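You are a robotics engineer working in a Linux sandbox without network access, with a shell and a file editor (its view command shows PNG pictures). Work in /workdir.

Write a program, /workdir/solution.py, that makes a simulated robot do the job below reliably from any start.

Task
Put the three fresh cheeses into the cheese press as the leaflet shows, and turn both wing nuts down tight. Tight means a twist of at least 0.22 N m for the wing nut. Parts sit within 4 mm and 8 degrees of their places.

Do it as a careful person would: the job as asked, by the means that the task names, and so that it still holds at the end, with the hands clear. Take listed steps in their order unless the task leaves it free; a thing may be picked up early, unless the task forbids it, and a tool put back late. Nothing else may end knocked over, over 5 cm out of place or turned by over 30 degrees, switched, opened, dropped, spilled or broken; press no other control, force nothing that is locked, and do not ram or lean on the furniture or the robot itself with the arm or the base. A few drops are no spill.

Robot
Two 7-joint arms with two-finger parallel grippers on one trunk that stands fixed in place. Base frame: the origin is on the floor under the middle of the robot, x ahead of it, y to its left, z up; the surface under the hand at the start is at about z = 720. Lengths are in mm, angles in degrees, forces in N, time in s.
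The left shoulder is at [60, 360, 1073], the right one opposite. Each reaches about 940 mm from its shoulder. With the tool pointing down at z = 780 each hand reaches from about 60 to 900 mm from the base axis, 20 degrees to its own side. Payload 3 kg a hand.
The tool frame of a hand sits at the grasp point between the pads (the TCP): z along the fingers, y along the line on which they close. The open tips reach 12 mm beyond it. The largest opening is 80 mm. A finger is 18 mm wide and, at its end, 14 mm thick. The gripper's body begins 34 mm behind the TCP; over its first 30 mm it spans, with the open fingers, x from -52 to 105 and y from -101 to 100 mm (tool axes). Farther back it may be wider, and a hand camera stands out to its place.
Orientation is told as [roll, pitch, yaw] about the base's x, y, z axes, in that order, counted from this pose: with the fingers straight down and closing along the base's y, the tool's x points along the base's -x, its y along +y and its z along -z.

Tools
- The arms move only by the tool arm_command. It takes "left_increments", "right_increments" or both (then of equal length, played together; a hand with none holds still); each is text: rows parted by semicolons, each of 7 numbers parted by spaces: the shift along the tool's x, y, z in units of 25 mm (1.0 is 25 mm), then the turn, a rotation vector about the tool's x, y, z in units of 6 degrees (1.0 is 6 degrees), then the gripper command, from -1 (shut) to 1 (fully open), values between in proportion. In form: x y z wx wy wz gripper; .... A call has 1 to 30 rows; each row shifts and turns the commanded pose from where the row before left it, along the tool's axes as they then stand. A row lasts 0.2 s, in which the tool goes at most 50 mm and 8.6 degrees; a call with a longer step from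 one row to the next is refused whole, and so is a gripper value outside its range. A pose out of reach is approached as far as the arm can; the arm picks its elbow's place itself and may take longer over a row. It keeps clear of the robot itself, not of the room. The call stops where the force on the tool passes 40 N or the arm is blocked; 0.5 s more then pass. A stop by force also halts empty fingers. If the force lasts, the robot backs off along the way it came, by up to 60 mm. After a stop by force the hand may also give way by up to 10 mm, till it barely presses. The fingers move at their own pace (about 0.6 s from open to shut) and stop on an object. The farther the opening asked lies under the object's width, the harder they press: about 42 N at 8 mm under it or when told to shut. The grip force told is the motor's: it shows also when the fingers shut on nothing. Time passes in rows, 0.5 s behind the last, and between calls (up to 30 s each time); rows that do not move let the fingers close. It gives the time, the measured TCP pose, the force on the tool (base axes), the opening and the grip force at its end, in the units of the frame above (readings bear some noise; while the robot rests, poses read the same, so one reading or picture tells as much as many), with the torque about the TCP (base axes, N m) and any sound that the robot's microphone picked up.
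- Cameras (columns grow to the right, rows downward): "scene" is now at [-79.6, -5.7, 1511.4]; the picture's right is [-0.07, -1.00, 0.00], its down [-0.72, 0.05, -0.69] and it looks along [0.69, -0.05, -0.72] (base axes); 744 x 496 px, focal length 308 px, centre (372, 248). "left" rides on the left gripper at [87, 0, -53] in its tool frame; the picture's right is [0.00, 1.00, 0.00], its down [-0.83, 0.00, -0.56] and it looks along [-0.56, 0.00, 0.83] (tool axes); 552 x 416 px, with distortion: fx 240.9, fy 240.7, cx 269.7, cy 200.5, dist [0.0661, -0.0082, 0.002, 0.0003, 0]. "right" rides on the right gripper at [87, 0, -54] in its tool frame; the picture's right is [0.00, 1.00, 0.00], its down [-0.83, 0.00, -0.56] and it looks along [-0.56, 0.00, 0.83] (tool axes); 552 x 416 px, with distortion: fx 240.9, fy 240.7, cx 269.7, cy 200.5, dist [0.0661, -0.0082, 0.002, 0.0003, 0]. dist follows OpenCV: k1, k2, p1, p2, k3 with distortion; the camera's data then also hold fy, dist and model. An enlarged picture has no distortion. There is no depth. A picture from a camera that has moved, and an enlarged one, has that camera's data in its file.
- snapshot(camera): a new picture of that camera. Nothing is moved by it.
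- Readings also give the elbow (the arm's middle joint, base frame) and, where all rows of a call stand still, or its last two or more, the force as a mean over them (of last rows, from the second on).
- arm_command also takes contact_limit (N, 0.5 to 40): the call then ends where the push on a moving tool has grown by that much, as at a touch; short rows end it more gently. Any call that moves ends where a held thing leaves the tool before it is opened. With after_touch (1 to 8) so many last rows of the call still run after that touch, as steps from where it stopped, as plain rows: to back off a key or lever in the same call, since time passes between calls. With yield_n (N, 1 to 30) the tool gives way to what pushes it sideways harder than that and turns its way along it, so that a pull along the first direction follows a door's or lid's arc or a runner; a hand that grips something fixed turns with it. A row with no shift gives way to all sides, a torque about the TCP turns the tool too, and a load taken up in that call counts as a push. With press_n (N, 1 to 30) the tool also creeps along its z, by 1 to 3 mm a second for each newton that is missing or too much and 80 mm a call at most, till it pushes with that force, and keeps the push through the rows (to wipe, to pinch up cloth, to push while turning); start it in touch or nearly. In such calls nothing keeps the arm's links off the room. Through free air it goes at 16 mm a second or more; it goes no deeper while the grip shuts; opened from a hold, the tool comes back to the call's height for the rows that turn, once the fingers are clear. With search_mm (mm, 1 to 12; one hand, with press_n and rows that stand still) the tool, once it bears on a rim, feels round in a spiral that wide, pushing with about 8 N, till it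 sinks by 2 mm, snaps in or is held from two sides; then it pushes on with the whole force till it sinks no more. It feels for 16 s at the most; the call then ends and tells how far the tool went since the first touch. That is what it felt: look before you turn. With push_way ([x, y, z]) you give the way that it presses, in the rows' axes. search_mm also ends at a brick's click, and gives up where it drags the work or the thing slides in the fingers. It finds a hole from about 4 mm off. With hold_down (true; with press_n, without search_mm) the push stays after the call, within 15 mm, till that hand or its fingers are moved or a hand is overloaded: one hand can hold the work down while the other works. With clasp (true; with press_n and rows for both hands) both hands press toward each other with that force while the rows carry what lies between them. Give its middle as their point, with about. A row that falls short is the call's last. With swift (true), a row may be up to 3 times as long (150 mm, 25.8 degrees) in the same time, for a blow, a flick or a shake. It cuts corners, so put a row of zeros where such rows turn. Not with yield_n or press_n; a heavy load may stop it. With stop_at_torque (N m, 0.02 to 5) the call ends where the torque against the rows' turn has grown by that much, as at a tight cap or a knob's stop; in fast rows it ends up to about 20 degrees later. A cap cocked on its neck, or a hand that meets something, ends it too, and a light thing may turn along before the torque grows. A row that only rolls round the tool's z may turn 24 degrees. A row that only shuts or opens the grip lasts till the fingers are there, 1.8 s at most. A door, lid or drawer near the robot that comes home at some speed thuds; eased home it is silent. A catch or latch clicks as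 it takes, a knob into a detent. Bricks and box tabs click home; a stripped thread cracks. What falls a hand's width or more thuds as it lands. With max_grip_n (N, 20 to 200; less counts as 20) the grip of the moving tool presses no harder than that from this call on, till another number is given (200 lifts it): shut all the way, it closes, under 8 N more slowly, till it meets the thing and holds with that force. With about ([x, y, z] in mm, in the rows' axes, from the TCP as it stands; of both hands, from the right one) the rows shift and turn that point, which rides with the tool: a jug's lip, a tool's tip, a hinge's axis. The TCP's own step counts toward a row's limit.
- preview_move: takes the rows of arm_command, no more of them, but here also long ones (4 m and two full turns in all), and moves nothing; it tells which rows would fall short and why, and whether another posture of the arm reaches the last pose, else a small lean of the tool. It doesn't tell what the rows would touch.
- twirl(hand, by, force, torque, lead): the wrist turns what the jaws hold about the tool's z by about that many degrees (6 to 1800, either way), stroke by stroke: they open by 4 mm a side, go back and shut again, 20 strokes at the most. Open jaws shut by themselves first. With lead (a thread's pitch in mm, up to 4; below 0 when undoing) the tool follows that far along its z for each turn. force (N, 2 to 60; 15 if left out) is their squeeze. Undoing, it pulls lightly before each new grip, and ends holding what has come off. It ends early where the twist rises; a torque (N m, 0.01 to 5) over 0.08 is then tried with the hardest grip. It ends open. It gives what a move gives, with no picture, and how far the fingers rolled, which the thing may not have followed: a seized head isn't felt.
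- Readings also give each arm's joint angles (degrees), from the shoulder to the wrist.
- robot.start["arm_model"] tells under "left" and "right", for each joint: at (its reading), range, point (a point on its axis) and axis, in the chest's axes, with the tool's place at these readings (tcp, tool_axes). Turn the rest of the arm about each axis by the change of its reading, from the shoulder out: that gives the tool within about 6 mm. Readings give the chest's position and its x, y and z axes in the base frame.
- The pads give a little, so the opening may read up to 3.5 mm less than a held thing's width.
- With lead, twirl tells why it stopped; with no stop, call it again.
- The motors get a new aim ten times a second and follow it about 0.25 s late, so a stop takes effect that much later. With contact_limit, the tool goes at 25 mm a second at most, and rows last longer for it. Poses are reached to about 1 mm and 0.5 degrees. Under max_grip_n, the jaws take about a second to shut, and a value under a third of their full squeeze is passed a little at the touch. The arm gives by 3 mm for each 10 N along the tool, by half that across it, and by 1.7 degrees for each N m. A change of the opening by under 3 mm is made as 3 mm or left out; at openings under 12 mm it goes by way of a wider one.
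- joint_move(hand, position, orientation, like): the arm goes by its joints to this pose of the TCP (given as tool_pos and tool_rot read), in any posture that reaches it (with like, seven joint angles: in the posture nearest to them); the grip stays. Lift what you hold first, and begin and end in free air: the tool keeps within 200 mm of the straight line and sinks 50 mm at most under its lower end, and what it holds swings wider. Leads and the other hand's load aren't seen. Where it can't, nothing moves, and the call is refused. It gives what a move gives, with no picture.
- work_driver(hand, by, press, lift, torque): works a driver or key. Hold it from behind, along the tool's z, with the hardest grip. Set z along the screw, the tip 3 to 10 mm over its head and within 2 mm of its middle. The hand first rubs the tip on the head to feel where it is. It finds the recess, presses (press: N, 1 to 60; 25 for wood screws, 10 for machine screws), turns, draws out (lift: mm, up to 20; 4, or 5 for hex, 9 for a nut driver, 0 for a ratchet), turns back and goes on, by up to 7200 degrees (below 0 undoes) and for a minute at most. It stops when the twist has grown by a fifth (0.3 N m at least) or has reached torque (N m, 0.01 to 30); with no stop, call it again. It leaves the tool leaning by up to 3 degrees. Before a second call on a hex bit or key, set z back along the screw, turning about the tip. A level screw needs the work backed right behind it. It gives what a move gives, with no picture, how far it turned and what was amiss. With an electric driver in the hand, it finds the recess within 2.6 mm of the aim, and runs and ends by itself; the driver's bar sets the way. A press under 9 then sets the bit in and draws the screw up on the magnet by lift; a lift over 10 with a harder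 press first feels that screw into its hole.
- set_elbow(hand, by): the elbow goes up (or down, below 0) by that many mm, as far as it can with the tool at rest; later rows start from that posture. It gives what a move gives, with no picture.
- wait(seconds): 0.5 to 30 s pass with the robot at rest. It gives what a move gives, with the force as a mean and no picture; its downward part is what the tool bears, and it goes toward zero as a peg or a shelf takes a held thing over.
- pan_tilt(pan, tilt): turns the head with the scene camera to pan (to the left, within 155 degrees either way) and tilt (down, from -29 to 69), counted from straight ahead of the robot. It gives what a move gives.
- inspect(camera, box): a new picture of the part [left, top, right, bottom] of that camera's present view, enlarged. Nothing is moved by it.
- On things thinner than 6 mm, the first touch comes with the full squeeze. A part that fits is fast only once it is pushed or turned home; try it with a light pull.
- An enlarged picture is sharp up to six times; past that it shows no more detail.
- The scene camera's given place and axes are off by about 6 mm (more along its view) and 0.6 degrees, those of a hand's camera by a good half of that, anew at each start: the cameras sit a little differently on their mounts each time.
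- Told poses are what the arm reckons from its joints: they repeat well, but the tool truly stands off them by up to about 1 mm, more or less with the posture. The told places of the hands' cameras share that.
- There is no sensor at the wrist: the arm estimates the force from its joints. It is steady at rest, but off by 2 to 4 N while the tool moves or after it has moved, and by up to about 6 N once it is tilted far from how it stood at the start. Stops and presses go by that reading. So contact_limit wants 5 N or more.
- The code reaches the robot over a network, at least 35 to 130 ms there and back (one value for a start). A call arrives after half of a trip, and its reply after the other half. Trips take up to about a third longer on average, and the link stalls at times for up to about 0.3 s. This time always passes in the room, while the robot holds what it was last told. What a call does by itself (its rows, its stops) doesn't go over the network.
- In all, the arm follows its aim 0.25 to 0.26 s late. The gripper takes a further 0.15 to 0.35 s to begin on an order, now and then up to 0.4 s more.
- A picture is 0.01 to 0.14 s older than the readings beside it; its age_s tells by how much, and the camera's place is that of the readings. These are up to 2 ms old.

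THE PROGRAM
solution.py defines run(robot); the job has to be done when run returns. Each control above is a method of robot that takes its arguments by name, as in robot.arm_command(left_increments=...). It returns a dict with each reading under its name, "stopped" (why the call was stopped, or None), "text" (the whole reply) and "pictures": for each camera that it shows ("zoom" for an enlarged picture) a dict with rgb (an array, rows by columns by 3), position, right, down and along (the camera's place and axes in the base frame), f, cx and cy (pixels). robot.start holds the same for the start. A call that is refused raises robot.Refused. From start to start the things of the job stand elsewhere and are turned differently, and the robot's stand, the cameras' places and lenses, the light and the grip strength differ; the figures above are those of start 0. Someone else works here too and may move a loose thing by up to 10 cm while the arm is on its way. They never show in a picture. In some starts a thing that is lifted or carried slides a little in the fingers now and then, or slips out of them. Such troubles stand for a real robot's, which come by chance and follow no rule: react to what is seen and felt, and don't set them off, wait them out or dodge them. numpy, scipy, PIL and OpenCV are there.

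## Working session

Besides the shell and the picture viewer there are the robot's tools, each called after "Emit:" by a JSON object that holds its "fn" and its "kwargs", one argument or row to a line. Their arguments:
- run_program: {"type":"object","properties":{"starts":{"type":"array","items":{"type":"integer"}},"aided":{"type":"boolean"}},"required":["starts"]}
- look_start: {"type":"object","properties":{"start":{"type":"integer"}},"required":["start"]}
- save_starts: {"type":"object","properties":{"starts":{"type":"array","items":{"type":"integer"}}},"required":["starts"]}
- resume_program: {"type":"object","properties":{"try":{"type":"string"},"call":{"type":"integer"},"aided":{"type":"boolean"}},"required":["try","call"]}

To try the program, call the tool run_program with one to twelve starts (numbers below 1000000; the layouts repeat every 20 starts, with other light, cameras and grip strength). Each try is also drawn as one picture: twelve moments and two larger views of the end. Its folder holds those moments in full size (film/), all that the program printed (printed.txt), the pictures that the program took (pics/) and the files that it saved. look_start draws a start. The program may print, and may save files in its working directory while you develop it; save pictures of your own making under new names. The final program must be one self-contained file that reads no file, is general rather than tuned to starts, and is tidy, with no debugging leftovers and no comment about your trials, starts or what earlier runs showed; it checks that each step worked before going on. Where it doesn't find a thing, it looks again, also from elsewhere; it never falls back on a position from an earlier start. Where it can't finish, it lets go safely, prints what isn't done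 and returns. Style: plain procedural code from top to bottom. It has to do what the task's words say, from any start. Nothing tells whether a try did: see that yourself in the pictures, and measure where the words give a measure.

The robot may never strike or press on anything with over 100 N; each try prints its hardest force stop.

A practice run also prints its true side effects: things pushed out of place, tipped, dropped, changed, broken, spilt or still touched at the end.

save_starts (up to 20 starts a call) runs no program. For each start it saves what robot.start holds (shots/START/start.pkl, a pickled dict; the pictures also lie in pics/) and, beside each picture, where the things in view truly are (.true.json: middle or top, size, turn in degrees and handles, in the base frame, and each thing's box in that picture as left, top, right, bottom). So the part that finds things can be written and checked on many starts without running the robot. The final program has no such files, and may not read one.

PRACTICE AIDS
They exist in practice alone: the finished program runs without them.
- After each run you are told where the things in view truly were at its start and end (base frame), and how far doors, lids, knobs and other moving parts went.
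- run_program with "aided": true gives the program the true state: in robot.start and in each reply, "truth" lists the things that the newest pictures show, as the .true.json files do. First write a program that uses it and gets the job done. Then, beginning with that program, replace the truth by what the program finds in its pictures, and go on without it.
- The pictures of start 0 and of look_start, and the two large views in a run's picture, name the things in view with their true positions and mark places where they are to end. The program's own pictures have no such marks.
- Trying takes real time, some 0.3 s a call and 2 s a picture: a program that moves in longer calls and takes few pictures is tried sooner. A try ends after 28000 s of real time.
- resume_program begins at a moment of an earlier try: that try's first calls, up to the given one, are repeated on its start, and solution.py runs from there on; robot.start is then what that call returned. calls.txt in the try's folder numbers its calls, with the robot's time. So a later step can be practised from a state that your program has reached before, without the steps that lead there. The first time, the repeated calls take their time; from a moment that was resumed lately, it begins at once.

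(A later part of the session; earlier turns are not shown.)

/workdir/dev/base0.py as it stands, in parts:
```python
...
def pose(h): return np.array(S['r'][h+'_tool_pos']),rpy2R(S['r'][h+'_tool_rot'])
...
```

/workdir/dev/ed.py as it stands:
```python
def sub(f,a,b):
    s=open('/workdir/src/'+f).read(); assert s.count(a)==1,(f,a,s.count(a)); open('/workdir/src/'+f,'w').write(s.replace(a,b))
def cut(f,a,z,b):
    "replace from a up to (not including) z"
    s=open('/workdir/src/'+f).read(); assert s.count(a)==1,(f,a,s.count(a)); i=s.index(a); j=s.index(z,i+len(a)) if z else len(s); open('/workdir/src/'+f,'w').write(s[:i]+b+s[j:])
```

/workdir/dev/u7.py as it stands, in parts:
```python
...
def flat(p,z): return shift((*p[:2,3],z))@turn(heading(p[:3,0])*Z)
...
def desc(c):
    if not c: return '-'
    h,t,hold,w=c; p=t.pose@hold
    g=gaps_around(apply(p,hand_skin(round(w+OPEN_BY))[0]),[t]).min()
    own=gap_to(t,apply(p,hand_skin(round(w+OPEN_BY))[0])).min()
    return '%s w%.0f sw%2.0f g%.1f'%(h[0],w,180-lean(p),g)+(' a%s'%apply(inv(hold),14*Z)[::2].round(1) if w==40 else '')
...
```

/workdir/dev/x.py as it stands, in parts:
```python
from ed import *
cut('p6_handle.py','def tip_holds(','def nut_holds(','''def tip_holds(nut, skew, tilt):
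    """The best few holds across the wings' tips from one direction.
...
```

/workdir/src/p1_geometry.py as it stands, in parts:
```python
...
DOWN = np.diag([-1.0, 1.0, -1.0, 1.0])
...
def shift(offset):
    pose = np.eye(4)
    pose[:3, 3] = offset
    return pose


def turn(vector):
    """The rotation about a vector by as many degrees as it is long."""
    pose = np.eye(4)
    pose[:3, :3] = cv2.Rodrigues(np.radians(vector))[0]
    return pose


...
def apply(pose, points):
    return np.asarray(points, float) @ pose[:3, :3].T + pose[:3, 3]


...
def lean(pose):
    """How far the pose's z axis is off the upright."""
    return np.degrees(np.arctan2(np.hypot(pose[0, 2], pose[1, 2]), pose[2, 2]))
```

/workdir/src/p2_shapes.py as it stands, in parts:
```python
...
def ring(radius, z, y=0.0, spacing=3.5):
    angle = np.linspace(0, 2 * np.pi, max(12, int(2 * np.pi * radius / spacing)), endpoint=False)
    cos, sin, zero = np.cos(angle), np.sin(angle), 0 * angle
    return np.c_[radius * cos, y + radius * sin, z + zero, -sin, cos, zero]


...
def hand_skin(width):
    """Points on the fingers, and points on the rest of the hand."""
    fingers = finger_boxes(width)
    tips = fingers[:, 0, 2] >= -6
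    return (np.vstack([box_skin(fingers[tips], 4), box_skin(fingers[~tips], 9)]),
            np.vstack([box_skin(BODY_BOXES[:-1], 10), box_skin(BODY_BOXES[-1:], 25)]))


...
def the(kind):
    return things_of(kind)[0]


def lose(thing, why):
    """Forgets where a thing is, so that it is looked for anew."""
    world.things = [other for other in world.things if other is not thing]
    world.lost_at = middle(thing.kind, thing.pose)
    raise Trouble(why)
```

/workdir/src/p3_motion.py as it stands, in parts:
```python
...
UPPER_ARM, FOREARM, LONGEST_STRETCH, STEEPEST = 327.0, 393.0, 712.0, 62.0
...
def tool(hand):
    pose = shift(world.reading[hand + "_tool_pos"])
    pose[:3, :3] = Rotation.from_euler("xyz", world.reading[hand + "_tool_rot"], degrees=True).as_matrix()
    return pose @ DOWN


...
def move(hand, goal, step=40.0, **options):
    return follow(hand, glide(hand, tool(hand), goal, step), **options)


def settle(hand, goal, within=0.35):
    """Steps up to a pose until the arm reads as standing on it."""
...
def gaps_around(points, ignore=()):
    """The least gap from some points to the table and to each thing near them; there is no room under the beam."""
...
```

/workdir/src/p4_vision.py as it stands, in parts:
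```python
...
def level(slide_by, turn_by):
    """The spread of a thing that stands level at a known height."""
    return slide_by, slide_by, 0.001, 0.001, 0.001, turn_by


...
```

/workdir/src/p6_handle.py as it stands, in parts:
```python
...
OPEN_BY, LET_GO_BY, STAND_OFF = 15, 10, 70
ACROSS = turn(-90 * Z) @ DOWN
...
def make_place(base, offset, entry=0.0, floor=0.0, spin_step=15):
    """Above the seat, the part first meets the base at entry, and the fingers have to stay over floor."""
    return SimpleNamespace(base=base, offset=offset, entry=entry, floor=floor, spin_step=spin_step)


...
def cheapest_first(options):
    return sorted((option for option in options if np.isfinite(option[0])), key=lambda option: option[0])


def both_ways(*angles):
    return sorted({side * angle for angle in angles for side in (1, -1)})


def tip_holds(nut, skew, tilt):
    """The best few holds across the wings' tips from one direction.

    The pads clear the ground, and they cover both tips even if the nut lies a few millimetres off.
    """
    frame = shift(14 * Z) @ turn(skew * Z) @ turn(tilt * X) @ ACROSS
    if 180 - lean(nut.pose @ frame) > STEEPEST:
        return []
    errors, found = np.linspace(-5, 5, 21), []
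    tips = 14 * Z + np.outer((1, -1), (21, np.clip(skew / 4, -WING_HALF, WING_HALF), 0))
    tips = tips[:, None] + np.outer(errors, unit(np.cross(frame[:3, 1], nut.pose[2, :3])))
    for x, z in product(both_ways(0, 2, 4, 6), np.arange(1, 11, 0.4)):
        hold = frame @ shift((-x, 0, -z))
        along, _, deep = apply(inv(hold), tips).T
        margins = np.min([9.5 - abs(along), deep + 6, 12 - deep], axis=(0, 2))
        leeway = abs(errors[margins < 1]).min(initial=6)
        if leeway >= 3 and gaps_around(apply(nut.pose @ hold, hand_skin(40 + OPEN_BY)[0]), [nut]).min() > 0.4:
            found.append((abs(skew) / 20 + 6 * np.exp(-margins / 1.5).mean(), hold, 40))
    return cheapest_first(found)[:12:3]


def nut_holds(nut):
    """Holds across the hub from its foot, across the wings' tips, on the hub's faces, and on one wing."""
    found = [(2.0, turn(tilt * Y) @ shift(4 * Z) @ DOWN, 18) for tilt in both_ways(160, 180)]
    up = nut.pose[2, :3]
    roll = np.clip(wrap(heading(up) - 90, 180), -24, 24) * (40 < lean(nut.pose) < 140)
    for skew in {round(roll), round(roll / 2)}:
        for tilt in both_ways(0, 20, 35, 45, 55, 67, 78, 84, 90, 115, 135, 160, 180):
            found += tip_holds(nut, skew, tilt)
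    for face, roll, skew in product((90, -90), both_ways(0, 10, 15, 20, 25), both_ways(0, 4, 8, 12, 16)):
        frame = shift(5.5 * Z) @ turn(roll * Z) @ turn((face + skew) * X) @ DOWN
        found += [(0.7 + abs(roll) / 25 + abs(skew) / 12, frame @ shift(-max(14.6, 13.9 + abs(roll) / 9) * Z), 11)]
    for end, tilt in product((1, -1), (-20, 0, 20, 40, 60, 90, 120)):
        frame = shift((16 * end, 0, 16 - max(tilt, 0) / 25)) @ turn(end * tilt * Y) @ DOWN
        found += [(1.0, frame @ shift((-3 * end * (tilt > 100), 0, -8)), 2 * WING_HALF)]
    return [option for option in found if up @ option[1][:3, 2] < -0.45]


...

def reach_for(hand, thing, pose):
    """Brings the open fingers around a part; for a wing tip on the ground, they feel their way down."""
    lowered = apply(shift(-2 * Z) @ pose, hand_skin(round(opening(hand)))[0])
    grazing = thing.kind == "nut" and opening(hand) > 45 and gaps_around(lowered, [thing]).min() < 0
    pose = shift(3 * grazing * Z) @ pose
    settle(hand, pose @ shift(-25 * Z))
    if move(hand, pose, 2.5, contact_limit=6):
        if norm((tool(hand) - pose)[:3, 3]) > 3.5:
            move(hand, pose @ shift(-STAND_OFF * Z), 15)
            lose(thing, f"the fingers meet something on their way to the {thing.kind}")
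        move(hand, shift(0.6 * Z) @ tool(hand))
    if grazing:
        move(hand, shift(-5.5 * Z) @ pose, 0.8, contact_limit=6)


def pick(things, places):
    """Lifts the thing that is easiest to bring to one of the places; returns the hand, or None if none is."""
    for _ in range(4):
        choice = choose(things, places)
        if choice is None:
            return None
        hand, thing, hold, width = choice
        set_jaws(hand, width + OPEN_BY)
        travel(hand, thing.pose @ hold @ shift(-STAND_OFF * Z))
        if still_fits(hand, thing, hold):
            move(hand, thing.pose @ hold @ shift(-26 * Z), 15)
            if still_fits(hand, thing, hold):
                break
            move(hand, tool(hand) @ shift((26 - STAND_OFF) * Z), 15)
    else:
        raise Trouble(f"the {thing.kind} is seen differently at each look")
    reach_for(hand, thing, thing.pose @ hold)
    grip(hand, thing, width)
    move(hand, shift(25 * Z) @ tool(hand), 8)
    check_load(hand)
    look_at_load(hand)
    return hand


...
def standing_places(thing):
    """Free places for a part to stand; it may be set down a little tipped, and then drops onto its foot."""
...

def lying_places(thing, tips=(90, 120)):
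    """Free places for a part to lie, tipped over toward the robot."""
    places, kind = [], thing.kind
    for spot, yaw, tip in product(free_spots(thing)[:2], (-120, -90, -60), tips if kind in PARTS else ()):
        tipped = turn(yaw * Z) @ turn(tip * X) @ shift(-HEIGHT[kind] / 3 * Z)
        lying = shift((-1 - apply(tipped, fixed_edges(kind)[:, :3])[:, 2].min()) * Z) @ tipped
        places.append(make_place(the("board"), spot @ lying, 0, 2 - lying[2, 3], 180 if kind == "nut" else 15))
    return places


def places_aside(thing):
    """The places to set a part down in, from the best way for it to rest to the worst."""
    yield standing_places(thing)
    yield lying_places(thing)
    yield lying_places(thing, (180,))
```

```bash
cd /workdir; cat src/p4_vision.py src/dbg.py src/e_m.py dev/lib.py dev/u7.py dev/ed.py dev/sum.py
```

```text
# ---------------------------------------------------------------- pictures

FINE, COARSE = (3, 2.5, 2, 1.5, 1.2, 1, 0.8, 0.8), (8, 6, 5, 4, 3, 3)


def told_pose(picture):
    pose, axes = shift(picture["position"]), [picture[axis] for axis in ("right", "down", "along")]
    pose[:3, :3] = Rotation.from_matrix(np.transpose(axes)).as_matrix()
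    return pose


def make_view(picture, pose):
    """A picture with its camera's pose, made ready for finding edges."""
    light = np.sqrt(picture["rgb"].astype(np.float32) + 2)
    light *= 10 / np.median(light)
    smooth = cv2.GaussianBlur(light, (0, 0), 1.2)
    slopes = [cv2.Sobel(smooth, cv2.CV_32F, *axis, scale=1 / 8) for axis in ((1, 0), (0, 1))]
    return SimpleNamespace(pose=pose, eye=pose[:3, 3], f=picture["f"], rgb=picture["rgb"], light=light, slopes=slopes,
                           centre=np.array([picture["cx"], picture["cy"]]) - 0.5,
                           size=np.array(light.shape[1::-1]), hands=[], maps={})


def picture_of(camera, point, radius):
    """An enlarged picture of what lies within a radius of a point."""
    lens = world.lens[camera]
    carrier = tool(camera) if camera in HANDS else np.eye(4)
    local = apply(inv(carrier @ world.mount[camera]), point)
    slope = local[:2] / max(local[2], 1)
    square, (k1, k2) = slope @ slope, lens.get("dist", (0, 0))[:2]
    pixel = np.array([lens["cx"], lens["cy"]]) + lens["f"] * slope * (1 + k1 * square + k2 * square ** 2)
    size = lens["size"]
    half = size * np.clip(lens["f"] * radius * np.sqrt(1 + square) / max(local[2], 1) / size[1], 1 / 14, 0.5)
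    pixel = np.clip(pixel, half, size - half)
    box = [int(round(value)) for value in (*pixel - half, *pixel + half)]
    picture = command("inspect", camera=camera, box=box)["pictures"]["zoom"]
    view = make_view(picture, told_pose(picture) @ world.correction[camera])
    view.hands = [(inv(tool(hand)), opening(hand)) for hand in HANDS]
    return view


def project(view, points):
    local = (points - view.eye) @ view.pose[:3, :3]
    return local[..., :2] / np.maximum(local[..., 2:], 1) * view.f + view.centre


def on_level(view, pixel, height):
    """The point at a height that shows at a pixel."""
    sight = view.pose[:3, :3] @ np.append((pixel - view.centre) / view.f, 1)
    return view.eye + sight * (height - view.eye[2]) / sight[2]


def in_picture(view, pixels, margin=3):
    return ((pixels > margin) & (pixels < view.size - margin)).all(-1)


def sample(image, pixels):
    pixels = pixels.astype(np.float32)
    return cv2.remap(image, pixels[..., 0], pixels[..., 1], cv2.INTER_LINEAR, borderMode=cv2.BORDER_REPLICATE)


def facing_edges(kind, pose, view):
    """The edges of a shape that the shape itself does not hide, in its own frame."""
    eye = apply(inv(pose), view.eye)
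    edges = shape_edges(kind, eye)
    steps = np.r_[0.4, 0.8, 1.5:12:1.5, 12:(30 if kind == "nut" else 70):2.5]
    rays = edges[:, None, :3] + unit(eye - edges[:, None, :3]) * steps[:, None]
    return edges[shape_gap(kind, rays).min(1) > -0.1]


def unhidden(points, view, ignore=()):
    """Which points neither a known thing nor a hand hides."""
    rays = points[:, None] + unit(view.eye - points[:, None]) * np.r_[1:30:2, 30:110:4, 110:200:8][:, None]
    short = norm(rays - points[:, None], axis=-1) < norm(view.eye - points, axis=-1)[:, None] - 35
    hidden = np.zeros(rays.shape[:2], bool)
    for thing in world.things:
        if thing.kind != "board" and not any(thing is other for other in ignore):
            near = norm(rays - middle(thing.kind, thing.pose), axis=-1) < RADIUS[thing.kind] + 2
            hidden[near] |= gap_to(thing, rays[near]) < 0.6
    for frame, width in view.hands:
        local = apply(frame, rays)
        near = short & (box_gap(local, (-55, -105, -260), (112, 105, 14)) < 0)
        if near.any():
            boxes = (*finger_boxes(width), *BODY_BOXES)
            hidden[near] |= np.min([box_gap(local[near], *box) for box in boxes], axis=0) < 1
    return ~hidden.any(1)


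def seen_edges(kind, pose, view, ignore=()):
    edges = facing_edges(kind, pose, view)
    edges = edges[in_picture(view, project(view, apply(pose, edges[:, :3])))]
    return edges[unhidden(apply(pose, edges[:, :3]), view, ignore)]


def edge_offsets(view, pixels, normals, span):
    """How many pixels along its normal the best edge lies from each pixel, and how clear it is."""
    steps = np.arange(-span - 1, span + 2.0)
    spots = pixels[:, None] + normals[:, None] * steps[:, None]
    dx, dy = (sample(slope, spots) for slope in view.slopes)
    nx, ny = normals[:, None, None, 0], normals[:, None, None, 1]
    power = np.sqrt(np.maximum(((dx * nx + dy * ny) ** 2 - 2 * (dx * ny - dy * nx) ** 2).sum(-1), 0))
    peaks = (power[:, 1:-1] >= power[:, :-2]) & (power[:, 1:-1] > power[:, 2:])
    merit = peaks * np.sqrt(power[:, 1:-1]) * np.exp(-1.5 * (steps[1:-1] / span) ** 2)
    peak = merit.argmax(1) + 1
    before, top, after = (power[np.arange(len(peak)), peak + i] for i in (-1, 0, 1))
    offsets = steps[peak] + np.clip(0.5 * (before - after) / np.minimum(before - 2 * top + after, -1e-6), -0.5, 0.5)
    return offsets, (merit.max(1) > 0) * (top > 0.05) * top / (top + 0.1)


def edge_errors(view, pose, edges, span):
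    """For each edge point: its miss in mm, how that changes as the point moves, and its weight."""
    points = apply(pose, edges[:, :3])
    pixels = project(view, points)
    along = unit(project(view, points + 0.1 * edges[:, 3:] @ pose[:3, :3].T) - pixels)
    normals = along @ [[0, 1], [-1, 0]]
    rates = np.stack([((project(view, points + 0.1 * axis) - pixels) * normals).sum(1) * 10 for axis in (X, Y, Z)], 1)
    scale = np.maximum(norm(rates, axis=1), 1e-6)
    offsets, weights = edge_offsets(view, pixels, normals, max(2, int(round(span * np.median(scale)))))
    return points, offsets / scale, rates / scale[:, None], weights


def fit_edges(edges_for, pose, pivot, views, spread, spans, axes=np.eye(4)):
    """Moves a pose until its edges lie on those of the pictures.

    spread tells how far the pose may be off: shifts along the axes, then turns about them at the pivot.
    Returns the pose and the share of its edges that the pictures bear out.
    """
    start, change, frame = pose, np.zeros(6), np.kron(np.eye(2), axes[:3, :3])
    stiffness = frame @ np.diag(0.1 / np.square(spread)) @ frame.T
    for index, span in enumerate(spans):
        if index % 3 == 0:
            edges = [edges_for(pose, view) for view in views]
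        parts = [edge_errors(view, pose, seen, span) for view, seen in zip(views, edges) if len(seen) > 5]
        if not parts:
            return start, 0.0
        points, misses, rates, weights = (np.concatenate(part) for part in zip(*parts))
        rates = np.c_[rates, np.radians(np.cross(points - pivot - change[:3], rates))]
        step = np.zeros(6)
        for _ in range(6):
            trust = weights ** 2 / (1 + ((misses - rates @ step) / (span / 4)) ** 2)
            step = np.linalg.solve(rates.T @ (rates * trust[:, None]) + stiffness,
                                   rates.T @ (trust * misses) - stiffness @ change)
        pose = shift(step[:3]) @ turn_about(pivot + change[:3], step[3:]) @ pose
        change += step
    agreed = np.minimum(1.6 * weights, 1) * np.exp(-((misses - rates @ step) / (0.6 * spans[-1])) ** 2)
    return pose, agreed.sum() / (len(agreed) + 10)


def best(fits):
    """Of several (pose, score), the one with the highest score."""
    return max(fits, key=lambda fit: fit[1], default=(np.eye(4), 0.0))


def level(slide_by, turn_by):
    """The spread of a thing that stands level at a known height."""
    return slide_by, slide_by, 0.001, 0.001, 0.001, turn_by


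def refine(kind, pose, views, spread=(4, 4, 4, 10, 10, 10), ignore=(), spans=FINE, axes=np.eye(4)):
    return fit_edges(lambda at, view: seen_edges(kind, at, view, ignore), pose, middle(kind, pose),
                     views, spread, spans, axes)


def edge_maps(view, shrink):
    """Where a shrunk picture has edges, in each of twelve directions, and where it has small brassy patches."""
    if shrink not in view.maps:
        small = cv2.resize(view.light, None, fx=1 / shrink, fy=1 / shrink, interpolation=cv2.INTER_AREA)
        small = cv2.GaussianBlur(small, (0, 0), 0.8)
        dx, dy = (cv2.Sobel(small, cv2.CV_32F, *axis, scale=1 / 8) for axis in ((1, 0), (0, 1)))
        xx, xy, yy = (cv2.GaussianBlur((a * b).sum(-1), (0, 0), 1.0) for a, b in ((dx, dx), (dx, dy), (dy, dy)))
        maps = []
        for angle in np.arange(12) * np.pi / 12:
            across = (xx + yy) / 2 - (xx - yy) / 2 * np.cos(2 * angle) - xy * np.sin(2 * angle)
            power = np.sqrt(np.maximum(across - 5 * (xx + yy - across), 0))
            power = (power / (power + 0.15)).astype(np.float32)
            power = cv2.dilate(power, np.ones((3, 3), np.uint8)) / 2 + power / 2
            maps.append(power - 0.7 * cv2.GaussianBlur(power, (0, 0), 6))
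        warmth = cv2.GaussianBlur(2 * np.log(small[..., 0] / small[..., 2]), (0, 0), 0.8)
        patch = cv2.morphologyEx(warmth, cv2.MORPH_TOPHAT, cv2.getStructuringElement(cv2.MORPH_ELLIPSE, (27, 27)))
        view.maps[shrink] = np.array(maps + [np.minimum(patch / 0.3, 1) * (warmth > 0.65)], np.float32)
    return view.maps[shrink]


def slide(kind, poses, view, reach, grain=1.0):
    """Slides the edges of each pose over the picture; returns (match, pose) with the best first."""
    centre = middle(kind, poses[0])
    scale = view.f / max(apply(inv(view.pose), centre)[2], 1)
    shrink = max(1.0, round(2 * scale * grain) / 2)
    square = centre + reach * np.array([X + Y, X - Y, Y - X, -X - Y])
    half = np.ceil(np.ptp(project(view, square), axis=0) / 2 / shrink).astype(int).clip(1, 150)
    maps = np.pad(edge_maps(view, shrink), ((0, 0), (2 * half[1],) * 2, (2 * half[0],) * 2))
    windows = np.lib.stride_tricks.sliding_window_view(maps, 2 * half[::-1] + 1, axis=(1, 2))

    def response(layers, pixels):
        spots = np.round((pixels + 0.5) / shrink - 0.5).astype(int) + half
        inside = ((spots >= 0) & (spots < windows.shape[2:0:-1])).all(1)
        return windows[layers[inside], spots[inside, 1], spots[inside, 0]].sum(0) / (len(pixels) + 10)

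    matches = []
    for pose in poses:
        edges = facing_edges(kind, pose, view)
        edges = edges[::len(edges) // 90 + 1]
        pixels = project(view, apply(pose, edges[:, :3]))
        along = project(view, apply(pose, edges[:, :3] + 0.1 * edges[:, 3:])) - pixels
        total = response(np.round(np.arctan2(along[:, 1], along[:, 0]) * 12 / np.pi).astype(int) % 12, pixels)
        if kind == "nut":
            pixels = project(view, apply(pose, inner_points(kind)[::2]))
            total = 0.6 * total + 0.35 * response(np.full(len(pixels), 12), pixels)
        peak = np.array(np.unravel_index(total.argmax(), total.shape))[::-1] - half
        centre = middle(kind, pose)
        found = on_level(view, project(view, centre) + peak * shrink, centre[2])
        matches.append((total.max(), shift(found - centre) @ pose))
    return sorted(matches, key=lambda match: -match[0])


def calibrate(hand):
    """Finds how the hand's camera truly sits, from the edges of the fingers."""
    views = []
    for width, spots in ((80, ((50, 34), (-50, 34))), (45, ((0, 48),)), (10, ((0, 30),))):
        set_jaws(hand, width)
        for y, radius in spots:
            view = picture_of(hand, apply(tool(hand), (0, y, -8)), radius)
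            view.pose = world.mount[hand]
            view.eye, view.edges = view.pose[:3, 3], finger_edges(opening(hand))
            views.append(view)

    def edges_for(pose, view):
        return view.edges[in_picture(view, project(view, apply(pose, view.edges[:, :3])))]

    fits = [fit_edges(edges_for, shift(start), views[0].eye, views, (4, 4, 4, 0.25, 0.25, 0.25),
                      (3, 3, 2, 1.5, 1, 0.7, 0.5, 0.5, 0.4))
            for start in (0 * X, *(3 * np.array(corner) for corner in product((1, -1), repeat=3)))]
    pose, _ = best(fits)
    world.correction[hand] = inv(world.mount[hand]) @ inv(pose) @ world.mount[hand]


def look(hand, point, radius, distance, direction=Z):
    """Brings the hand's camera to look at a point from about a direction, and takes the picture."""
    sight = apply(turn(-22 * Y), Z)
    inward = unit((SHOULDER[hand] - point) * (1, 1, 0))
    _, yaw_now, _ = attitude(hand, tool(hand))
    options = []
    for pull, farther in product((0, 0.25, 0.5, 0.9), (0, 50)):
        way = unit(unit(direction) + pull * inward)
        for yaw in range(0, 360, 20):
            pose = turn(yaw * Z) @ DOWN
            pose = turn(turn_between(apply(pose, sight), -way)) @ pose
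            pose = shift(point + (distance + farther) * way) @ pose @ shift(-world.mount[hand][:3, 3])
            swing, yaw, _ = attitude(hand, pose)
            options.append((3 * pull + farther / 50 + abs(yaw - yaw_now) / 300, pose, norm(swing)))
    ranked = []
    for cost, pose, swing in sorted(options, key=lambda option: option[0] + (option[2] / 50) ** 2):
        if len(ranked) < 12:
            cost += pose_cost(hand, pose, opening(hand), finger_room=20)
            ranked += [(cost, pose)] * bool(np.isfinite(cost))
    for _, pose in sorted(ranked, key=lambda option: option[0]):
        if in_reach(hand, route(hand, pose)):
            travel(hand, pose)
            return picture_of(hand, point, radius)
    raise Trouble(f"the {hand} hand finds no place to look from")


def begin(robot):
    """Sets up what is known before anything is seen: the cameras, and roughly where the table is."""
    world.robot, world.reading, world.things = robot, robot.start, []
    world.jaws = {hand: 80.0 for hand in HANDS}
    world.table = 720.0
    world.middle = shift((770, 0, world.table))
    world.lost_at = world.middle[:3, 3]
    world.lens, world.mount, world.correction = {}, {}, {}
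    for camera in (*HANDS, "scene"):
        picture = command("snapshot", camera=camera)["pictures"][camera]
        world.lens[camera] = dict(picture, rgb=None, size=np.array(picture["rgb"].shape[1::-1]))
        world.mount[camera] = inv(tool(camera) if camera in HANDS else np.eye(4)) @ told_pose(picture)
        world.correction[camera] = np.eye(4)




# ================= development aids
import pickle, time, os
np.set_printoptions(precision=2, suppress=True, linewidth=200)
LOG = []
_T0 = time.process_time()
np.set_printoptions(legacy='1.25')
def note(*a):
    with open('notes.txt', 'a') as f:
        f.write('%6.1f ' % getattr(world, 'reading', {}).get('t', 0) + ' '.join(str(x) for x in a) + '\n')
def fmt(T):
    return '%s ax %s yaw %.1f' % (T[:3, 3].round(1), T[:3, 2].round(3), heading(T[:3, 0]))
def show(h, tag=''):
    r = world.reading
    note(tag, h, r[h+'_tool_pos'], r[h+'_tool_rot'], 'F', r[h+'_wrist_force'], 'M', r[h+'_moment'], 'w', r[h+'_gripper_width'], r[h+'_finger_force'], 'q', np.round(r[h+'_joint angles']))
_command = command
NCALL = [0]
def command(name, **a):
    q0={h:world.reading.get(h+'_joint angles') for h in HANDS}; t0=world.reading.get('t',0)
    r = _command(name, **a)
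    NCALL[0] += 1
    if r.get('stopped'): note('  STOP', name, r['stopped'][:110])
    if name=='joint_move': note('  joint_move',a['hand'],np.round(q0[a['hand']]),'->',np.round(r[a['hand']+'_joint angles']),r[a['hand']+'_tool_pos'],'%.1fs'%(r['t']-t0))
    if name=='arm_command':
        for h in HANDS:
            q=r[h+'_joint angles']
            if h+'_increments' in a and (abs(q[0])>90 or abs(q[2])>70): note('  POSTURE',h,np.round(q),r[h+'_tool_pos'])
        if 'out of reach' in r['text']: note('  SHORT',[l for l in r['text'].split('\n') if 'out of reach' in l][0][:200])
    if 'truth' in r and r.get('pictures'): world.truth = r['truth']
    return r
_make_view = make_view
def make_view(picture, pose):
    v = _make_view(picture, pose); v.raw = {k: picture[k] for k in ('f', 'cx', 'cy')}; return v
_picture_of = picture_of
def picture_of(camera, point, radius):
    v = _picture_of(camera, point, radius)
    v.index = len(LOG)
    LOG.append(dict(v.raw, png=cv2.imencode('.png', v.rgb)[1], pose=v.pose, hands=v.hands, camera=camera, point=np.array(point), radius=radius,
                    truth=getattr(world, 'truth', None), t=world.reading['t'], things=[(t.kind, t.pose.copy(), t.placed, t.hand) for t in world.things], mount=world.mount[camera]))
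    return v
def dump():
    pickle.dump(LOG, open('log.pkl', 'wb'))
    note('cpu', round(time.process_time() - _T0), 'calls', NCALL[0], 'pics', len(LOG))
def true_of(name):
    return [t for t in getattr(world, 'truth', []) if name in t['name']]
NAME={'bed':'bed','beam':'beam','board':'draining','leaflet':'leaflet','mould':'mould','cheese':'fresh','follower':'follower','nut':'nut'}
def terr(kind,pose):
    c=middle(kind,pose); ts=true_of(NAME[kind])
    if not ts: return ''
    t=min(ts,key=lambda t:norm(c[:2]-t['centre'][:2])); return 'ERR %s tilt %.1f/%s'%((c-t['centre']).round(1),lean(pose),t.get('tilt'))
def traced(name, fn):
    f=globals()[name]
    def g(*a,**k):
        pre=fn[0](*a,**k) if isinstance(fn,tuple) else None
        r=f(*a,**k)
        note(name, fn[1](pre,r,*a,**k) if isinstance(fn,tuple) else fn(r,*a,**k))
        return r
    globals()[name]=g
LAST=[0.]
def _keep(name):
    f=globals()[name]
    def g(*a,**k):
        r=f(*a,**k); LAST[0]=r[1]; return r
    globals()[name]=g
_keep('best'); _keep('refine')
def dd(a,b):
    c=inv(a)@b; return '%s %s'%((b-a)[:3,3].round(1),turn_of(b@inv(a)).round(1))
traced('examine',(lambda t,v:t.pose.copy(),lambda p,r,t,v:'%s #%d %.2f d %s %s'%(t.kind,v[0].index,LAST[0],dd(p,t.pose),terr(t.kind,t.pose))))
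traced('fit_load',(lambda h,v:load_of(h).pose.copy(),lambda p,r,h,v:'#%d %.2f d %s %s'%(v[0].index,r,dd(p,load_of(h).pose),terr(load_of(h).kind,load_of(h).pose))))
traced('fit_base',(lambda t,v:t.pose.copy(),lambda p,r,t,v:'%s %.2f d %s %s'%(t.kind,LAST[0],dd(p,t.pose),terr(t.kind,t.pose))))
traced('choose',lambda r,t,p:'%s->%s none cpu %.0f'%(t and t[0].kind,p and (p[0].base.kind,round(lean(p[0].offset))),time.process_time()-_T0) if r is None else '->%s %s %s at %s lean %.0f hold %s %.0f w %s %s cpu %.0f'%((p[0].base.kind,round(lean(p[0].offset))),r[0],r[1].kind,r[1].pose[:3,3].round(),lean(r[1].pose),r[2][:3,3].round(),180-lean(r[2]),r[3],att(r[0],r[1].pose@r[2]),time.process_time()-_T0))
traced('grip',lambda r,h,t,w:'%.1f %.1f'%(opening(h),world.reading[h+'_finger_force']))
traced('line_up',lambda r,h,p,o:att(h,r))
traced('sits_right',lambda r,h,t:'%s %s'%(r,terr(t.kind,t.pose)))
def save(tag):
    pickle.dump(dict(ncall=NCALL[0],**{k:v for k,v in vars(world).items() if k not in('robot','reading')}),open(tag+'.pkl','wb')); note('SAVE',tag,'call',NCALL[0])
def restore(robot,path):
    d=pickle.load(open(path,'rb')); NCALL[0]=d.pop('ncall'); vars(world).update(d); world.robot=robot; world.reading=robot.start
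    for l in world.lens.values():
        if 'size' not in l: l['size']=np.array(l['rgb'].shape[1::-1]); l['rgb']=None
    if 'left_tool_pos' not in robot.start: command('wait',seconds=.5)
def att(h,p):
    s,y,r=attitude(h,p); return 'sw %.0f,%.0f roll %.0f'%(s[0],s[1],r)
traced('fit_rods',(lambda v,s:the('bed').pose.copy(),lambda p,r,v,s:'%.2f d %s'%(r,dd(p,the('bed').pose))))
traced('catch_thread',lambda r,h,p:'%s h %.1f'%(r,over_seat(load_of(h))))
def brief(h):
    r=world.reading; return '%s F %s w %s'%(r[h+'_tool_pos'],r[h+'_wrist_force'],r[h+'_gripper_width'])
traced('stroke',lambda r,h,n,m,s,**k:'%s %.0f %s h %.1f %s'%(h,r[0],r[1],over_seat(n),brief(h)))
traced('see_on_rod',(lambda h,n:n.pose.copy(),lambda p,r,h,n:'%.2f d %s h %.1f %s'%(LAST[0],dd(p,n.pose),over_seat(n),terr('nut',n.pose))))
traced('find_bed_again',(lambda:the('bed').pose.copy(),lambda p,r:'d %s %s beyond %.0f'%(dd(p,the('bed').pose),terr('bed',the('bed').pose),beyond_reach(the('bed').pose))))
traced('find_press',lambda r:'%s beam %s beyond %.0f'%(terr('bed',the('bed').pose),terr('beam',the('beam').pose),beyond_reach(the('bed').pose)))
traced('reach_for',lambda r,h,t,p:'%s F %s'%((tool(h)-p)[:3,3].round(1),world.reading[h+'_wrist_force']))
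traced('survey',lambda r:'missing %s'%missing())
traced('find_again',lambda r,k,p:'%s missing %s'%(k,missing()))
traced('find_on_press',lambda r,k,p:'%s %s'%(k,[terr(k,t.pose) for t in things_of(k)[-1:]]))
traced('find_beam',lambda r,p:'%.2f %s'%(LAST[0],terr('beam',the('beam').pose)))
_follow=follow
def follow(hand,path,**k):
    n=len(path); a=tool(hand)[:3,3]; r=_follow(hand,path,**k)
    if r and 'left the tool' in r: note('  SLIP',hand,load_of(hand) and load_of(hand).kind,'rows',n,'from',a.round(),'at',tool(hand)[:3,3].round(),'to',path[-1][:3,3].round(),'F',world.reading[hand+'_finger_force'],world.reading['text'][-150:].replace('\n',' ') if 'thud' in world.reading['text'] else '')
    e=world.reading[hand+'_elbow']
    if e[2]<950: note('  LOW ELBOW',hand,e,tool(hand)[:3,3].round())
    return r
_print=print
def print(*a): note('PRINT',*a); _print(*a)
def staged(name):
    f=globals()[name]
    def g(*a):
        tag='%s_%s_%d'%(name,'_'.join(str(x) for x in a),NCALL[0]); save(tag); note('real %.0f'%(time.time()-_W0))
        return f(*a)
    globals()[name]=g
_W0=time.time()
for _n in ('put_in','start_nut','tighten','recover','draw_bed_near','clear_beam_away'): staged(_n)
_run=run
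def run(robot):
    try: _run(robot)
    finally: dump(); note('real %.0f'%(time.time()-_W0))
import glob,pickle,sys
for _f in sorted(glob.glob('/workdir/src/p[0-9]*.py')): exec(compile(open(_f).read(),_f,'exec'))
np.set_printoptions(precision=2,suppress=True,linewidth=200)
world.things=[]; world.table=720.; world.middle=shift((770,0,720))
def rundir(r):
    return sorted(glob.glob(f'/workdir/runs/{r}*'))[0]
def load(r): return pickle.load(open(rundir(r)+'/log.pkl','rb'))
def rgb(p): return cv2.imdecode(p['png'],1)
def toview(p):
    v=make_view(dict(p,rgb=rgb(p)),p['pose']); v.hands=p['hands']; return v
def gain(im): return np.clip(im*(240/np.percentile(im,99.5)),0,255).astype(np.uint8)
def draw(im,v,kind,pose,col=(255,0,255),ignore=()):
    e=facing_edges(kind,pose,v)
    for q in project(v,apply(pose,e[:,:3])):
        if np.abs(q).max()<2000: cv2.circle(im,tuple(int(z) for z in np.round(q*16)),18,col,-1,cv2.LINE_AA,4)
def mont(ims,cols,out='/workdir/a.png',size=(400,300),labels=None):
    o=[cv2.resize(im,size,interpolation=cv2.INTER_AREA) for im in ims]
    for im,l in zip(o,labels or []): cv2.putText(im,str(l),(4,16),0,.5,(255,255,0),1,cv2.LINE_AA)
    while len(o)%cols: o.append(np.zeros_like(o[0]))
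    cv2.imwrite(out,np.vstack([np.hstack(o[i:i+cols]) for i in range(0,len(o),cols)])[:,:,::-1])
def fmt(T): return '%s ax %s yaw %.1f' % (T[:3, 3].round(1), T[:3, 2].round(3), heading(T[:3, 0]))
def state(r,tag):
    d=pickle.load(open(rundir(r)+'/'+tag+'.pkl','rb')); vars(world).update(d)
def fake(L,i):
    "readings as at picture i"
    r={'t':L[i]['t']}
    for h,(fr,w) in zip(HANDS,L[i]['hands']):
        T=inv(fr); r[h+'_tool_pos']=T[:3,3]; r[h+'_tool_rot']=Rotation.from_matrix((T@DOWN)[:3,:3]).as_euler('xyz',degrees=True); r[h+'_gripper_width']=w
    world.reading=r
def att(h,p):
    s,y,r=attitude(h,p); return 'sw %.0f,%.0f roll %.0f'%(s[0],s[1],r)
def first(r,pre):
    fs=sorted(glob.glob(rundir(r)+'/'+pre+'*.pkl'),key=lambda f:int(f[:-4].split('_')[-1])); return fs
def lstate(r,pre,i=0):
    f=first(r,pre)[i]; d=pickle.load(open(f,'rb')); vars(world).update(d)
def offline():
    global in_reach,park
    in_reach=lambda h,g:True
    park=lambda h:None
world.mount={h:shift((87,0,-53)) for h in HANDS}
exec(open('/workdir/dev/lib.py').read())
from multiprocessing import Pool
import time
offline()
F=pickle.load(open('fixed.pkl','rb')); C=pickle.load(open('cands.pkl','rb'))
def flat(p,z): return shift((*p[:2,3],z))@turn(heading(p[:3,0])*Z)
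def setup(r):
    world.things=[make_thing(k,flat(p,z)) for k,p,z in zip(('bed','beam','board','leaflet'),F[r],(730,742,720,720))]
    world.middle=the('board').pose; bed=the('bed').pose
    the('beam').pose=bed@shift(112*Z); the('beam').placed=True
    for k in SEAT:
        for y in RECESSES:
            t=make_thing(k,bed@shift((0,y,SEAT[k]))); t.placed=True; world.things.append(t)
    world.things+=[make_thing(c['kind'],c['q']) for c in C if c['r']==r and c['k']<PARTS[c['kind']] and c['kind']=='nut']
def rest(nut):
    pts=fixed_edges('nut')[:,:3]
    for i in range(3): nut.pose=shift(-gaps_around(apply(nut.pose,pts),things_of('nut')).min()*Z)@nut.pose
def desc(c):
    if not c: return '-'
    h,t,hold,w=c; p=t.pose@hold
    g=gaps_around(apply(p,hand_skin(round(w+OPEN_BY))[0]),[t]).min()
    own=gap_to(t,apply(p,hand_skin(round(w+OPEN_BY))[0])).min()
    return '%s w%.0f sw%2.0f g%.1f'%(h[0],w,180-lean(p),g)+(' a%s'%apply(inv(hold),14*Z)[::2].round(1) if w==40 else '')
def plan(nut):
    o=''; place=place_for('nut',-128); t0=time.process_time()
    for i in range(5):
        c=choose([nut],[place])
        if c: return o+' F%s %.0fs'%('',time.process_time()-t0)
        c=next(filter(None,(choose([nut],pl) for pl in places_aside(nut))),None)
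        if not c: return o+' STUCK %.0fs'%(time.process_time()-t0)
        w=next(filter(None,(ways_to_put(c[0],c[2],c[3],pl,[nut]) for pl in places_aside(nut))))[0]
        tip=lean(w[1].offset); o+=' | %s t%.0f >%.0f'%(desc(c),180-lean(c[2]),tip)
        s=seat(w[1]); spin=heading((inv(s)@release_pose(w[1],w[2],c[3])@inv(c[2]))[:3,0])
        nut.pose=(s if tip>45 else flat(s,s[2,3]))@turn((spin+18.5*(80<tip<100))*Z); nut.pose=shift(-drop_to_rest('nut',nut.pose)*Z)@nut.pose
    return o+' LOOP'
def job(r):
    setup(r); out=[]
    board=the('board')
    for nut in things_of('nut'):
        rest(nut); up=nut.pose[2,:3]
        if len(sys.argv)>1 and 70<lean(nut.pose)<110:
            c=middle('nut',nut.pose); nut.pose=shift(c)@turn((heading(nut.pose[:3,2])+90)*Z)@turn(90*X)@turn(np.sign(wrap(heading(up)-90,180))*18.5*Z)@shift(-11*Z); nut.pose=shift(-drop_to_rest('nut',nut.pose)*Z)@nut.pose; up=nut.pose[2,:3]
        o=r[-3:]
        out.append(o+plan(nut)); 
        world.things=[t for t in world.things if t is not nut]
    return '\n'.join(out)
if __name__=='__main__':
    with Pool(2) as p:
        for o in p.imap(job,list(F)): print(o,flush=True)
def sub(f,a,b):
    s=open('/workdir/src/'+f).read(); assert s.count(a)==1,(f,a,s.count(a)); open('/workdir/src/'+f,'w').write(s.replace(a,b))
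def cut(f,a,z,b):
    "replace from a up to (not including) z"
    s=open('/workdir/src/'+f).read(); assert s.count(a)==1,(f,a,s.count(a)); i=s.index(a); j=s.index(z,i+len(a)) if z else len(s); open('/workdir/src/'+f,'w').write(s[:i]+b+s[j:])
import sys,glob,re
for d in sorted(glob.glob('/workdir/runs/%s*'%sys.argv[1]),key=lambda d:int(d.split('start')[-1])):
    try: L=open(d+'/notes.txt').read().split('\n')
    except: continue
    print('==',d.split('/')[-1],L[-3][:60],L[-2][7:])
    low=0
    for l in L:
        if 'LOW ELBOW' in l or 'POSTURE' in l:
            low+=1
            if low<3: print(l[:150])
            continue
        bad=False
        m=re.search(r'ERR \[([^\]]*)\]',l)
        if m:
            e=[float(x) for x in m.group(1).split()]
            if 'bed' in l or 'find_press' in l: e[2]+=56
            if max(abs(x) for x in e)>4: bad=True
        m=re.match(r'\s*[\d.]+ (examine \w+ #\d+|fit_load #\d+|fit_base \w+|fit_rods|see_on_rod) ([\d.]+)',l)
        if m and float(m.group(2))<0.5: bad=True
        if bad or 'SHORT' in l or 'find_on' in l or 'PRINT' in l or 'SLIP' in l or 'False ERR' in l or 'catch_thread False' in l or 'find_beam' in l or 'find_again' in l or ('STOP' in l and not re.search('as much as was asked|torque grew|left the tool',l)) or "missing ['" in l: print(l[:190])
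```

```bash
cd /workdir; cp -r src bak/src_270830; cd dev; cat > /tmp/e1.py <<'X'
from ed import *
cut('p6_handle.py','def tip_holds(nut, skew, tilt):','    for face, roll, skew in product','''def tip_holds(nut, tilt):
    """The best few holds across the wings' tips from one direction: the pads cover the tips and clear the ground."""
    frame, found = shift(14 * Z) @ turn(tilt * X) @ ACROSS, []
    if 180 - lean(nut.pose @ frame) > STEEPEST:
        return []
    fingers = np.vstack([hand_skin(40 + OPEN_BY)[0] - back * Z for back in (0, 1.2, 2.4)])
    for x, z in product(both_ways(0, 1.5, 3, 4.5, 6), range(3, 11)):
        hold = frame @ shift((-x, 0, -z))
        gap = gaps_around(apply(nut.pose @ hold, fingers), [nut]).min()
        if gap > 0.8:
            found.append((4 * np.exp(-np.array([9.5 - abs(x), 12 - z, gap + 1]) / 1.5).sum(), hold, 40))
    return cheapest_first(found)[:3]


def nut_holds(nut):
    """Holds across the hub from its foot, across the wings' tips, on the hub's faces, and on one wing.

    A nut that lies on its hub is not taken by the tips, since it would roll out of the fingers.
    """
    found = [(2.0, turn(tilt * Y) @ shift(4 * Z) @ DOWN, 18) for tilt in both_ways(160, 180)]
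    if abs(lean(nut.pose) - 90) > 4:
        for tilt in both_ways(0, 20, 35, 45, 55, 67, 78, 90, 102, 115, 135, 160, 180):
            found += tip_holds(nut, tilt)
''')
sub('p6_handle.py','if up @ option[1][:3, 2] < -0.45]','if nut.pose[2, :3] @ option[1][:3, 2] < -0.45]')
cut('p6_handle.py','def reach_for(','def pick(','''def reach_for(hand, thing, pose):
    """Brings the open fingers around a part."""
    settle(hand, pose @ shift(-25 * Z))
    if move(hand, pose, 2.5, contact_limit=6):
        if norm((tool(hand) - pose)[:3, 3]) > 3.5:
            move(hand, pose @ shift(-STAND_OFF * Z), 15)
            lose(thing, f"the fingers meet something on their way to the {thing.kind}")
        move(hand, shift(0.6 * Z) @ tool(hand))


''')
sub('p6_handle.py','''def lying_places(thing''','''def leaning_places(nut):
    """Free places for a nut to lean on the board's front edge, with its foot on the table and its wings level."""
    board, places = the("board"), []
    for y in both_ways(200, 260, 320):
        offset = shift((-129.5, y, -1)) @ turn(81 * Y) @ shift(-9 * X) @ turn(90 * Z)
        around = apply(board.pose, ring(40, 20, y)[:, :3] - 120 * X)
        if gaps_around(around, [nut, board]).min() > 19:
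            places.append(make_place(board, offset, 0, -6, 180))
    return places


def lying_places(thing''')
sub('p6_handle.py','''    yield standing_places(thing)
''','''    yield standing_places(thing)
    if thing.kind == "nut":
        yield leaning_places(thing)
''')
X
python3 /tmp/e1.py; cat > /tmp/e2.py <<'X'
s=open('u7.py').read()
s=s.replace("nut.pose=(s if tip>45 else flat(s,s[2,3]))@turn((spin+18.5*(80<tip<100))*Z)","nut.pose=(s if tip>45 else flat(s,s[2,3]))@turn((spin+18.5*(85<tip<100))*Z)")
s=s.replace("o+=' | %s t%.0f >%.0f'%(desc(c),180-lean(c[2]),tip)","o+=' | %s t%.0f >%.0f'%(desc(c),180-lean(c[2]),tip)+(' y%.0f'%w[1].offset[1,3] if 75<tip<85 else '')")
open('u7.py','w').write(s)
X
python3 /tmp/e2.py; export OMP_NUM_THREADS=1; time python3 u7.py real
```

```text
007 | r w40 sw36 g1.1 a[-4.  5.] t55 >33 F 5s
007 | r w11 sw18 g5.9 t90 >90 | r w40 sw12 g0.7 a[2.  5.4] t78 >33 F 10s
101 | r w40 sw12 g0.7 a[2.  5.4] t78 >33 F 3s
101 | r w40 sw25 g0.5 a[-4.   5.4] t115 >90 | r w40 sw12 g0.7 a[2.  5.4] t78 >33 F 8s
102 | r w40 sw12 g0.7 a[2.  5.4] t78 >33 F 2s
102 | r w40 sw12 g0.7 a[2.  5.4] t78 >33 F 4s
103 | r w40 sw12 g0.7 a[4. 5.] t78 >33 F 2s
103 | r w11 sw 8 g10.6 t90 >90 | r w40 sw12 g0.7 a[2.  5.4] t78 >33 F 10s
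104 | r w11 sw18 g8.0 t90 >90 | r w40 sw12 g0.7 a[2.  5.4] t78 >33 F 11s
104 | r w11 sw 4 g2.0 t90 >90 | l w40 sw12 g0.7 a[2.  5.4] t78 >33 F 10s
105 | r w40 sw12 g0.5 a[2.  4.6] t78 >33 F 4s
105 | r w40 sw12 g0.4 a[4.  5.4] t78 >33 F 4s
106 | r w11 sw 1 g2.8 t90 >90 | r w40 sw12 g0.7 a[2.  5.4] t78 >33 F 9s
106 | r w11 sw 8 g0.6 t90 >90 | l w40 sw12 g0.7 a[2.  5.4] t78 >33 F 9s
107 | r w40 sw 7 g0.5 a[0.  7.8] t115 >90 | r w40 sw12 g0.7 a[2.  5.4] t78 >33 F 10s
107 | r w40 sw 6 g0.6 a[2.  5.8] t84 >33 F 4s
108 | r w11 sw18 g8.6 t90 >90 | r w40 sw12 g0.7 a[2.  5.4] t78 >33 F 11s
108 | r w40 sw12 g0.8 a[2.  5.4] t78 >33 F 4s
109 | r w40 sw36 g1.7 a[0.  5.4] t55 >33 F 3s
109 | r w40 sw12 g0.7 a[2.  5.4] t78 >33 F 3s
110 | r w11 sw 8 g0.6 t90 >90 | r w40 sw12 g0.7 a[2.  5.4] t78 >33 F 8s
110 | r w11 sw12 g6.3 t78 >90 | r w40 sw12 g0.7 a[2.  5.4] t78 >33 F 8s
111 | r w40 sw12 g0.4 a[4.  5.4] t78 >33 F 4s
111 | r w11 sw10 g4.3 t98 >90 | l w40 sw12 g0.7 a[2.  5.4] t78 >33 F 9s
112 | r w40 sw 6 g0.5 a[4.  5.8] t84 >33 F 3s
112 | r w11 sw 4 g2.0 t90 >90 | l w40 sw12 g0.7 a[2.  5.4] t78 >33 F 10s
113 | r w11 sw18 g8.6 t90 >90 | r w40 sw12 g0.7 a[2.  5.4] t78 >33 F 12s
113 | r w11 sw18 g8.6 t90 >90 | r w40 sw12 g0.7 a[2.  5.4] t78 >33 F 10s
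114 | r w40 sw12 g0.7 a[2.  5.4] t78 >33 F 3s
114 F 0s
115 | r w40 sw 6 g0.5 a[4.  5.8] t84 >33 F 2s
115 | r w11 sw 8 g9.0 t82 >90 | l w40 sw12 g0.7 a[2.  5.4] t78 >33 F 8s
116 | r w40 sw12 g0.7 a[4.  5.8] t78 >33 F 3s
116 | r w40 sw12 g0.7 a[2.  5.4] t78 >33 F 4s
117 | r w11 sw18 g7.9 t90 >90 | r w40 sw12 g0.7 a[2.  5.4] t78 >33 F 10s
117 | r w40 sw12 g0.7 a[2.  5.4] t78 >33 F 4s
118 | r w40 sw12 g0.7 a[2.  5.4] t78 >33 F 2s
118 | r w11 sw18 g7.9 t90 >90 | r w40 sw12 g0.7 a[2.  5.4] t78 >33 F 10s
119 | r w40 sw12 g0.7 a[2.  5.4] t78 >33 F 3s
119 | r w40 sw 6 g0.5 a[4.  5.8] t84 >33 F 4sTraceback (most recent call last):
  File "/tmp/e1.py", line 1, in <module>
    from ed import *
ModuleNotFoundError: No module named 'ed'

real	2m5.325s
user	4m4.610s
sys	0m0.081s
```

```bash
cd /workdir/dev; export OMP_NUM_THREADS=1; PYTHONPATH=/workdir/dev python3 /tmp/e1.py && time python3 u7.py real
```

```text
007 | r w11 sw18 g5.5 t90 >81 y-200 | r w40 sw26 g2.0 a[-6.  6.] t55 >33 F 7s
007 | r w11 sw18 g5.9 t90 >81 y200 | l w40 sw26 g2.0 a[-6.  6.] t55 >33 F 7s
101 | r w11 sw18 g6.3 t90 >81 y-200 | r w40 sw26 g2.0 a[-6.  6.] t55 >33 F 6s
101 STUCK 1s
102 | r w11 sw 4 g12.0 t90 >81 y-320 | r w40 sw26 g2.0 a[-6.  6.] t55 >33 F 5s
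102 | r w11 sw18 g8.6 t90 >81 y-320 | r w40 sw26 g2.0 a[-6.  6.] t55 >33 F 7s
103 | r w11 sw 4 g2.0 t90 >81 y-320 | r w40 sw26 g2.0 a[-6.  6.] t55 >33 F 5s
103 | r w11 sw 8 g10.6 t90 >81 y-200 | r w40 sw26 g2.0 a[-6.  6.] t55 >33 F 5s
104 | r w11 sw18 g8.0 t90 >81 y200 | l w40 sw26 g2.0 a[-6.  6.] t55 >33 F 7s
104 | r w11 sw 8 g0.6 t90 >81 y200 | l w40 sw26 g2.0 a[-6.  6.] t55 >33 F 6s
105 | r w11 sw18 g8.6 t90 >81 y200 | l w40 sw26 g2.0 a[-6.  6.] t55 >33 F 7s
105 | r w11 sw18 g7.9 t90 >81 y-320 | r w40 sw26 g2.0 a[-6.  6.] t55 >33 F 7s
106 | r w11 sw 4 g2.0 t90 >81 y200 | l w40 sw26 g2.0 a[-6.  6.] t55 >33 F 7s
106 | r w11 sw 8 g0.6 t90 >81 y-200 | r w40 sw26 g2.0 a[-6.  6.] t55 >33 F 6s
107 | r w11 sw20 g3.6 t102 >81 y200 | l w40 sw26 g2.0 a[-6.  6.] t55 >33 F 8s
107 | r w11 sw18 g9.1 t90 >81 y200 | l w40 sw26 g2.0 a[-6.  6.] t55 >33 F 8s
108 | r w11 sw18 g8.6 t90 >81 y200 | l w40 sw26 g2.0 a[-6.  6.] t55 >33 F 8s
108 | r w11 sw18 g8.6 t90 >81 y200 | l w40 sw26 g2.0 a[-6.  6.] t55 >33 F 8s
109 | r w11 sw 5 g10.1 t86 >81 y-320 | r w40 sw26 g2.0 a[-6.  6.] t55 >33 F 5s
109 | r w11 sw 8 g10.6 t90 >81 y-320 | r w40 sw26 g2.0 a[-6.  6.] t55 >33 F 6s
110 | r w11 sw 8 g0.6 t90 >81 y200 | l w40 sw26 g2.0 a[-6.  6.] t55 >33 F 6s
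110 | r w11 sw12 g6.3 t78 >90 | r w11 sw18 g8.6 t90 >81 y-320 | r w40 sw26 g2.0 a[-6.  6.] t55 >33 F 8s
111 | r w11 sw18 g8.8 t90 >81 y200 | l w40 sw26 g2.0 a[-6.  6.] t55 >33 F 8s
111 | r w11 sw10 g4.3 t98 >81 y-320 | r w40 sw26 g2.0 a[-6.  6.] t55 >33 F 4s
112 | r w11 sw18 g7.2 t90 >81 y-320 | r w40 sw26 g2.0 a[-6.  6.] t55 >33 F 5s
112 | r w11 sw 8 g0.6 t90 >81 y-320 | r w40 sw26 g2.0 a[-6.  6.] t55 >33 F 5s
113 | r w11 sw18 g8.6 t90 >81 y-200 | r w40 sw26 g2.0 a[-6.  6.] t55 >33 F 8s
113 | r w11 sw18 g8.6 t90 >81 y-320 | r w40 sw26 g2.0 a[-6.  6.] t55 >33 F 7s
114 | r w11 sw18 g4.8 t90 >81 y200 | l w40 sw26 g2.0 a[-6.  6.] t55 >33 F 6s
114 F 0s
115 | r w11 sw18 g6.7 t90 >81 y-320 | r w40 sw26 g2.0 a[-6.  6.] t55 >33 F 6s
115 | r w11 sw 4 g10.9 t86 >81 y-320 | r w40 sw26 g2.0 a[-6.  6.] t55 >33 F 5s
116 | r w11 sw18 g7.7 t90 >81 y-320 | r w40 sw26 g2.0 a[-6.  6.] t55 >33 F 6s
116 | r w11 sw18 g7.9 t90 >81 y200 | l w40 sw26 g2.0 a[-6.  6.] t55 >33 F 7s
117 | r w11 sw18 g7.9 t90 >81 y-320 | r w40 sw26 g2.0 a[-6.  6.] t55 >33 F 7s
117 | r w11 sw18 g8.6 t90 >81 y200 | l w40 sw26 g2.0 a[-6.  6.] t55 >33 F 8s
118 | r w11 sw18 g1.8 t90 >81 y-320 | r w40 sw26 g2.0 a[-6.  6.] t55 >33 F 6s
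118 | r w11 sw18 g7.9 t90 >81 y260 | l w40 sw26 g2.0 a[-6.  6.] t55 >33 F 6s
119 | r w11 sw18 g8.6 t90 >81 y-320 | r w40 sw26 g2.0 a[-6.  6.] t55 >33 F 6s
119 | r w11 sw18 g6.6 t90 >81 y-200 | r w40 sw26 g2.0 a[-6.  6.] t55 >33 F 7s
real	2m12.534s
user	4m10.390s
sys	0m0.079s
```

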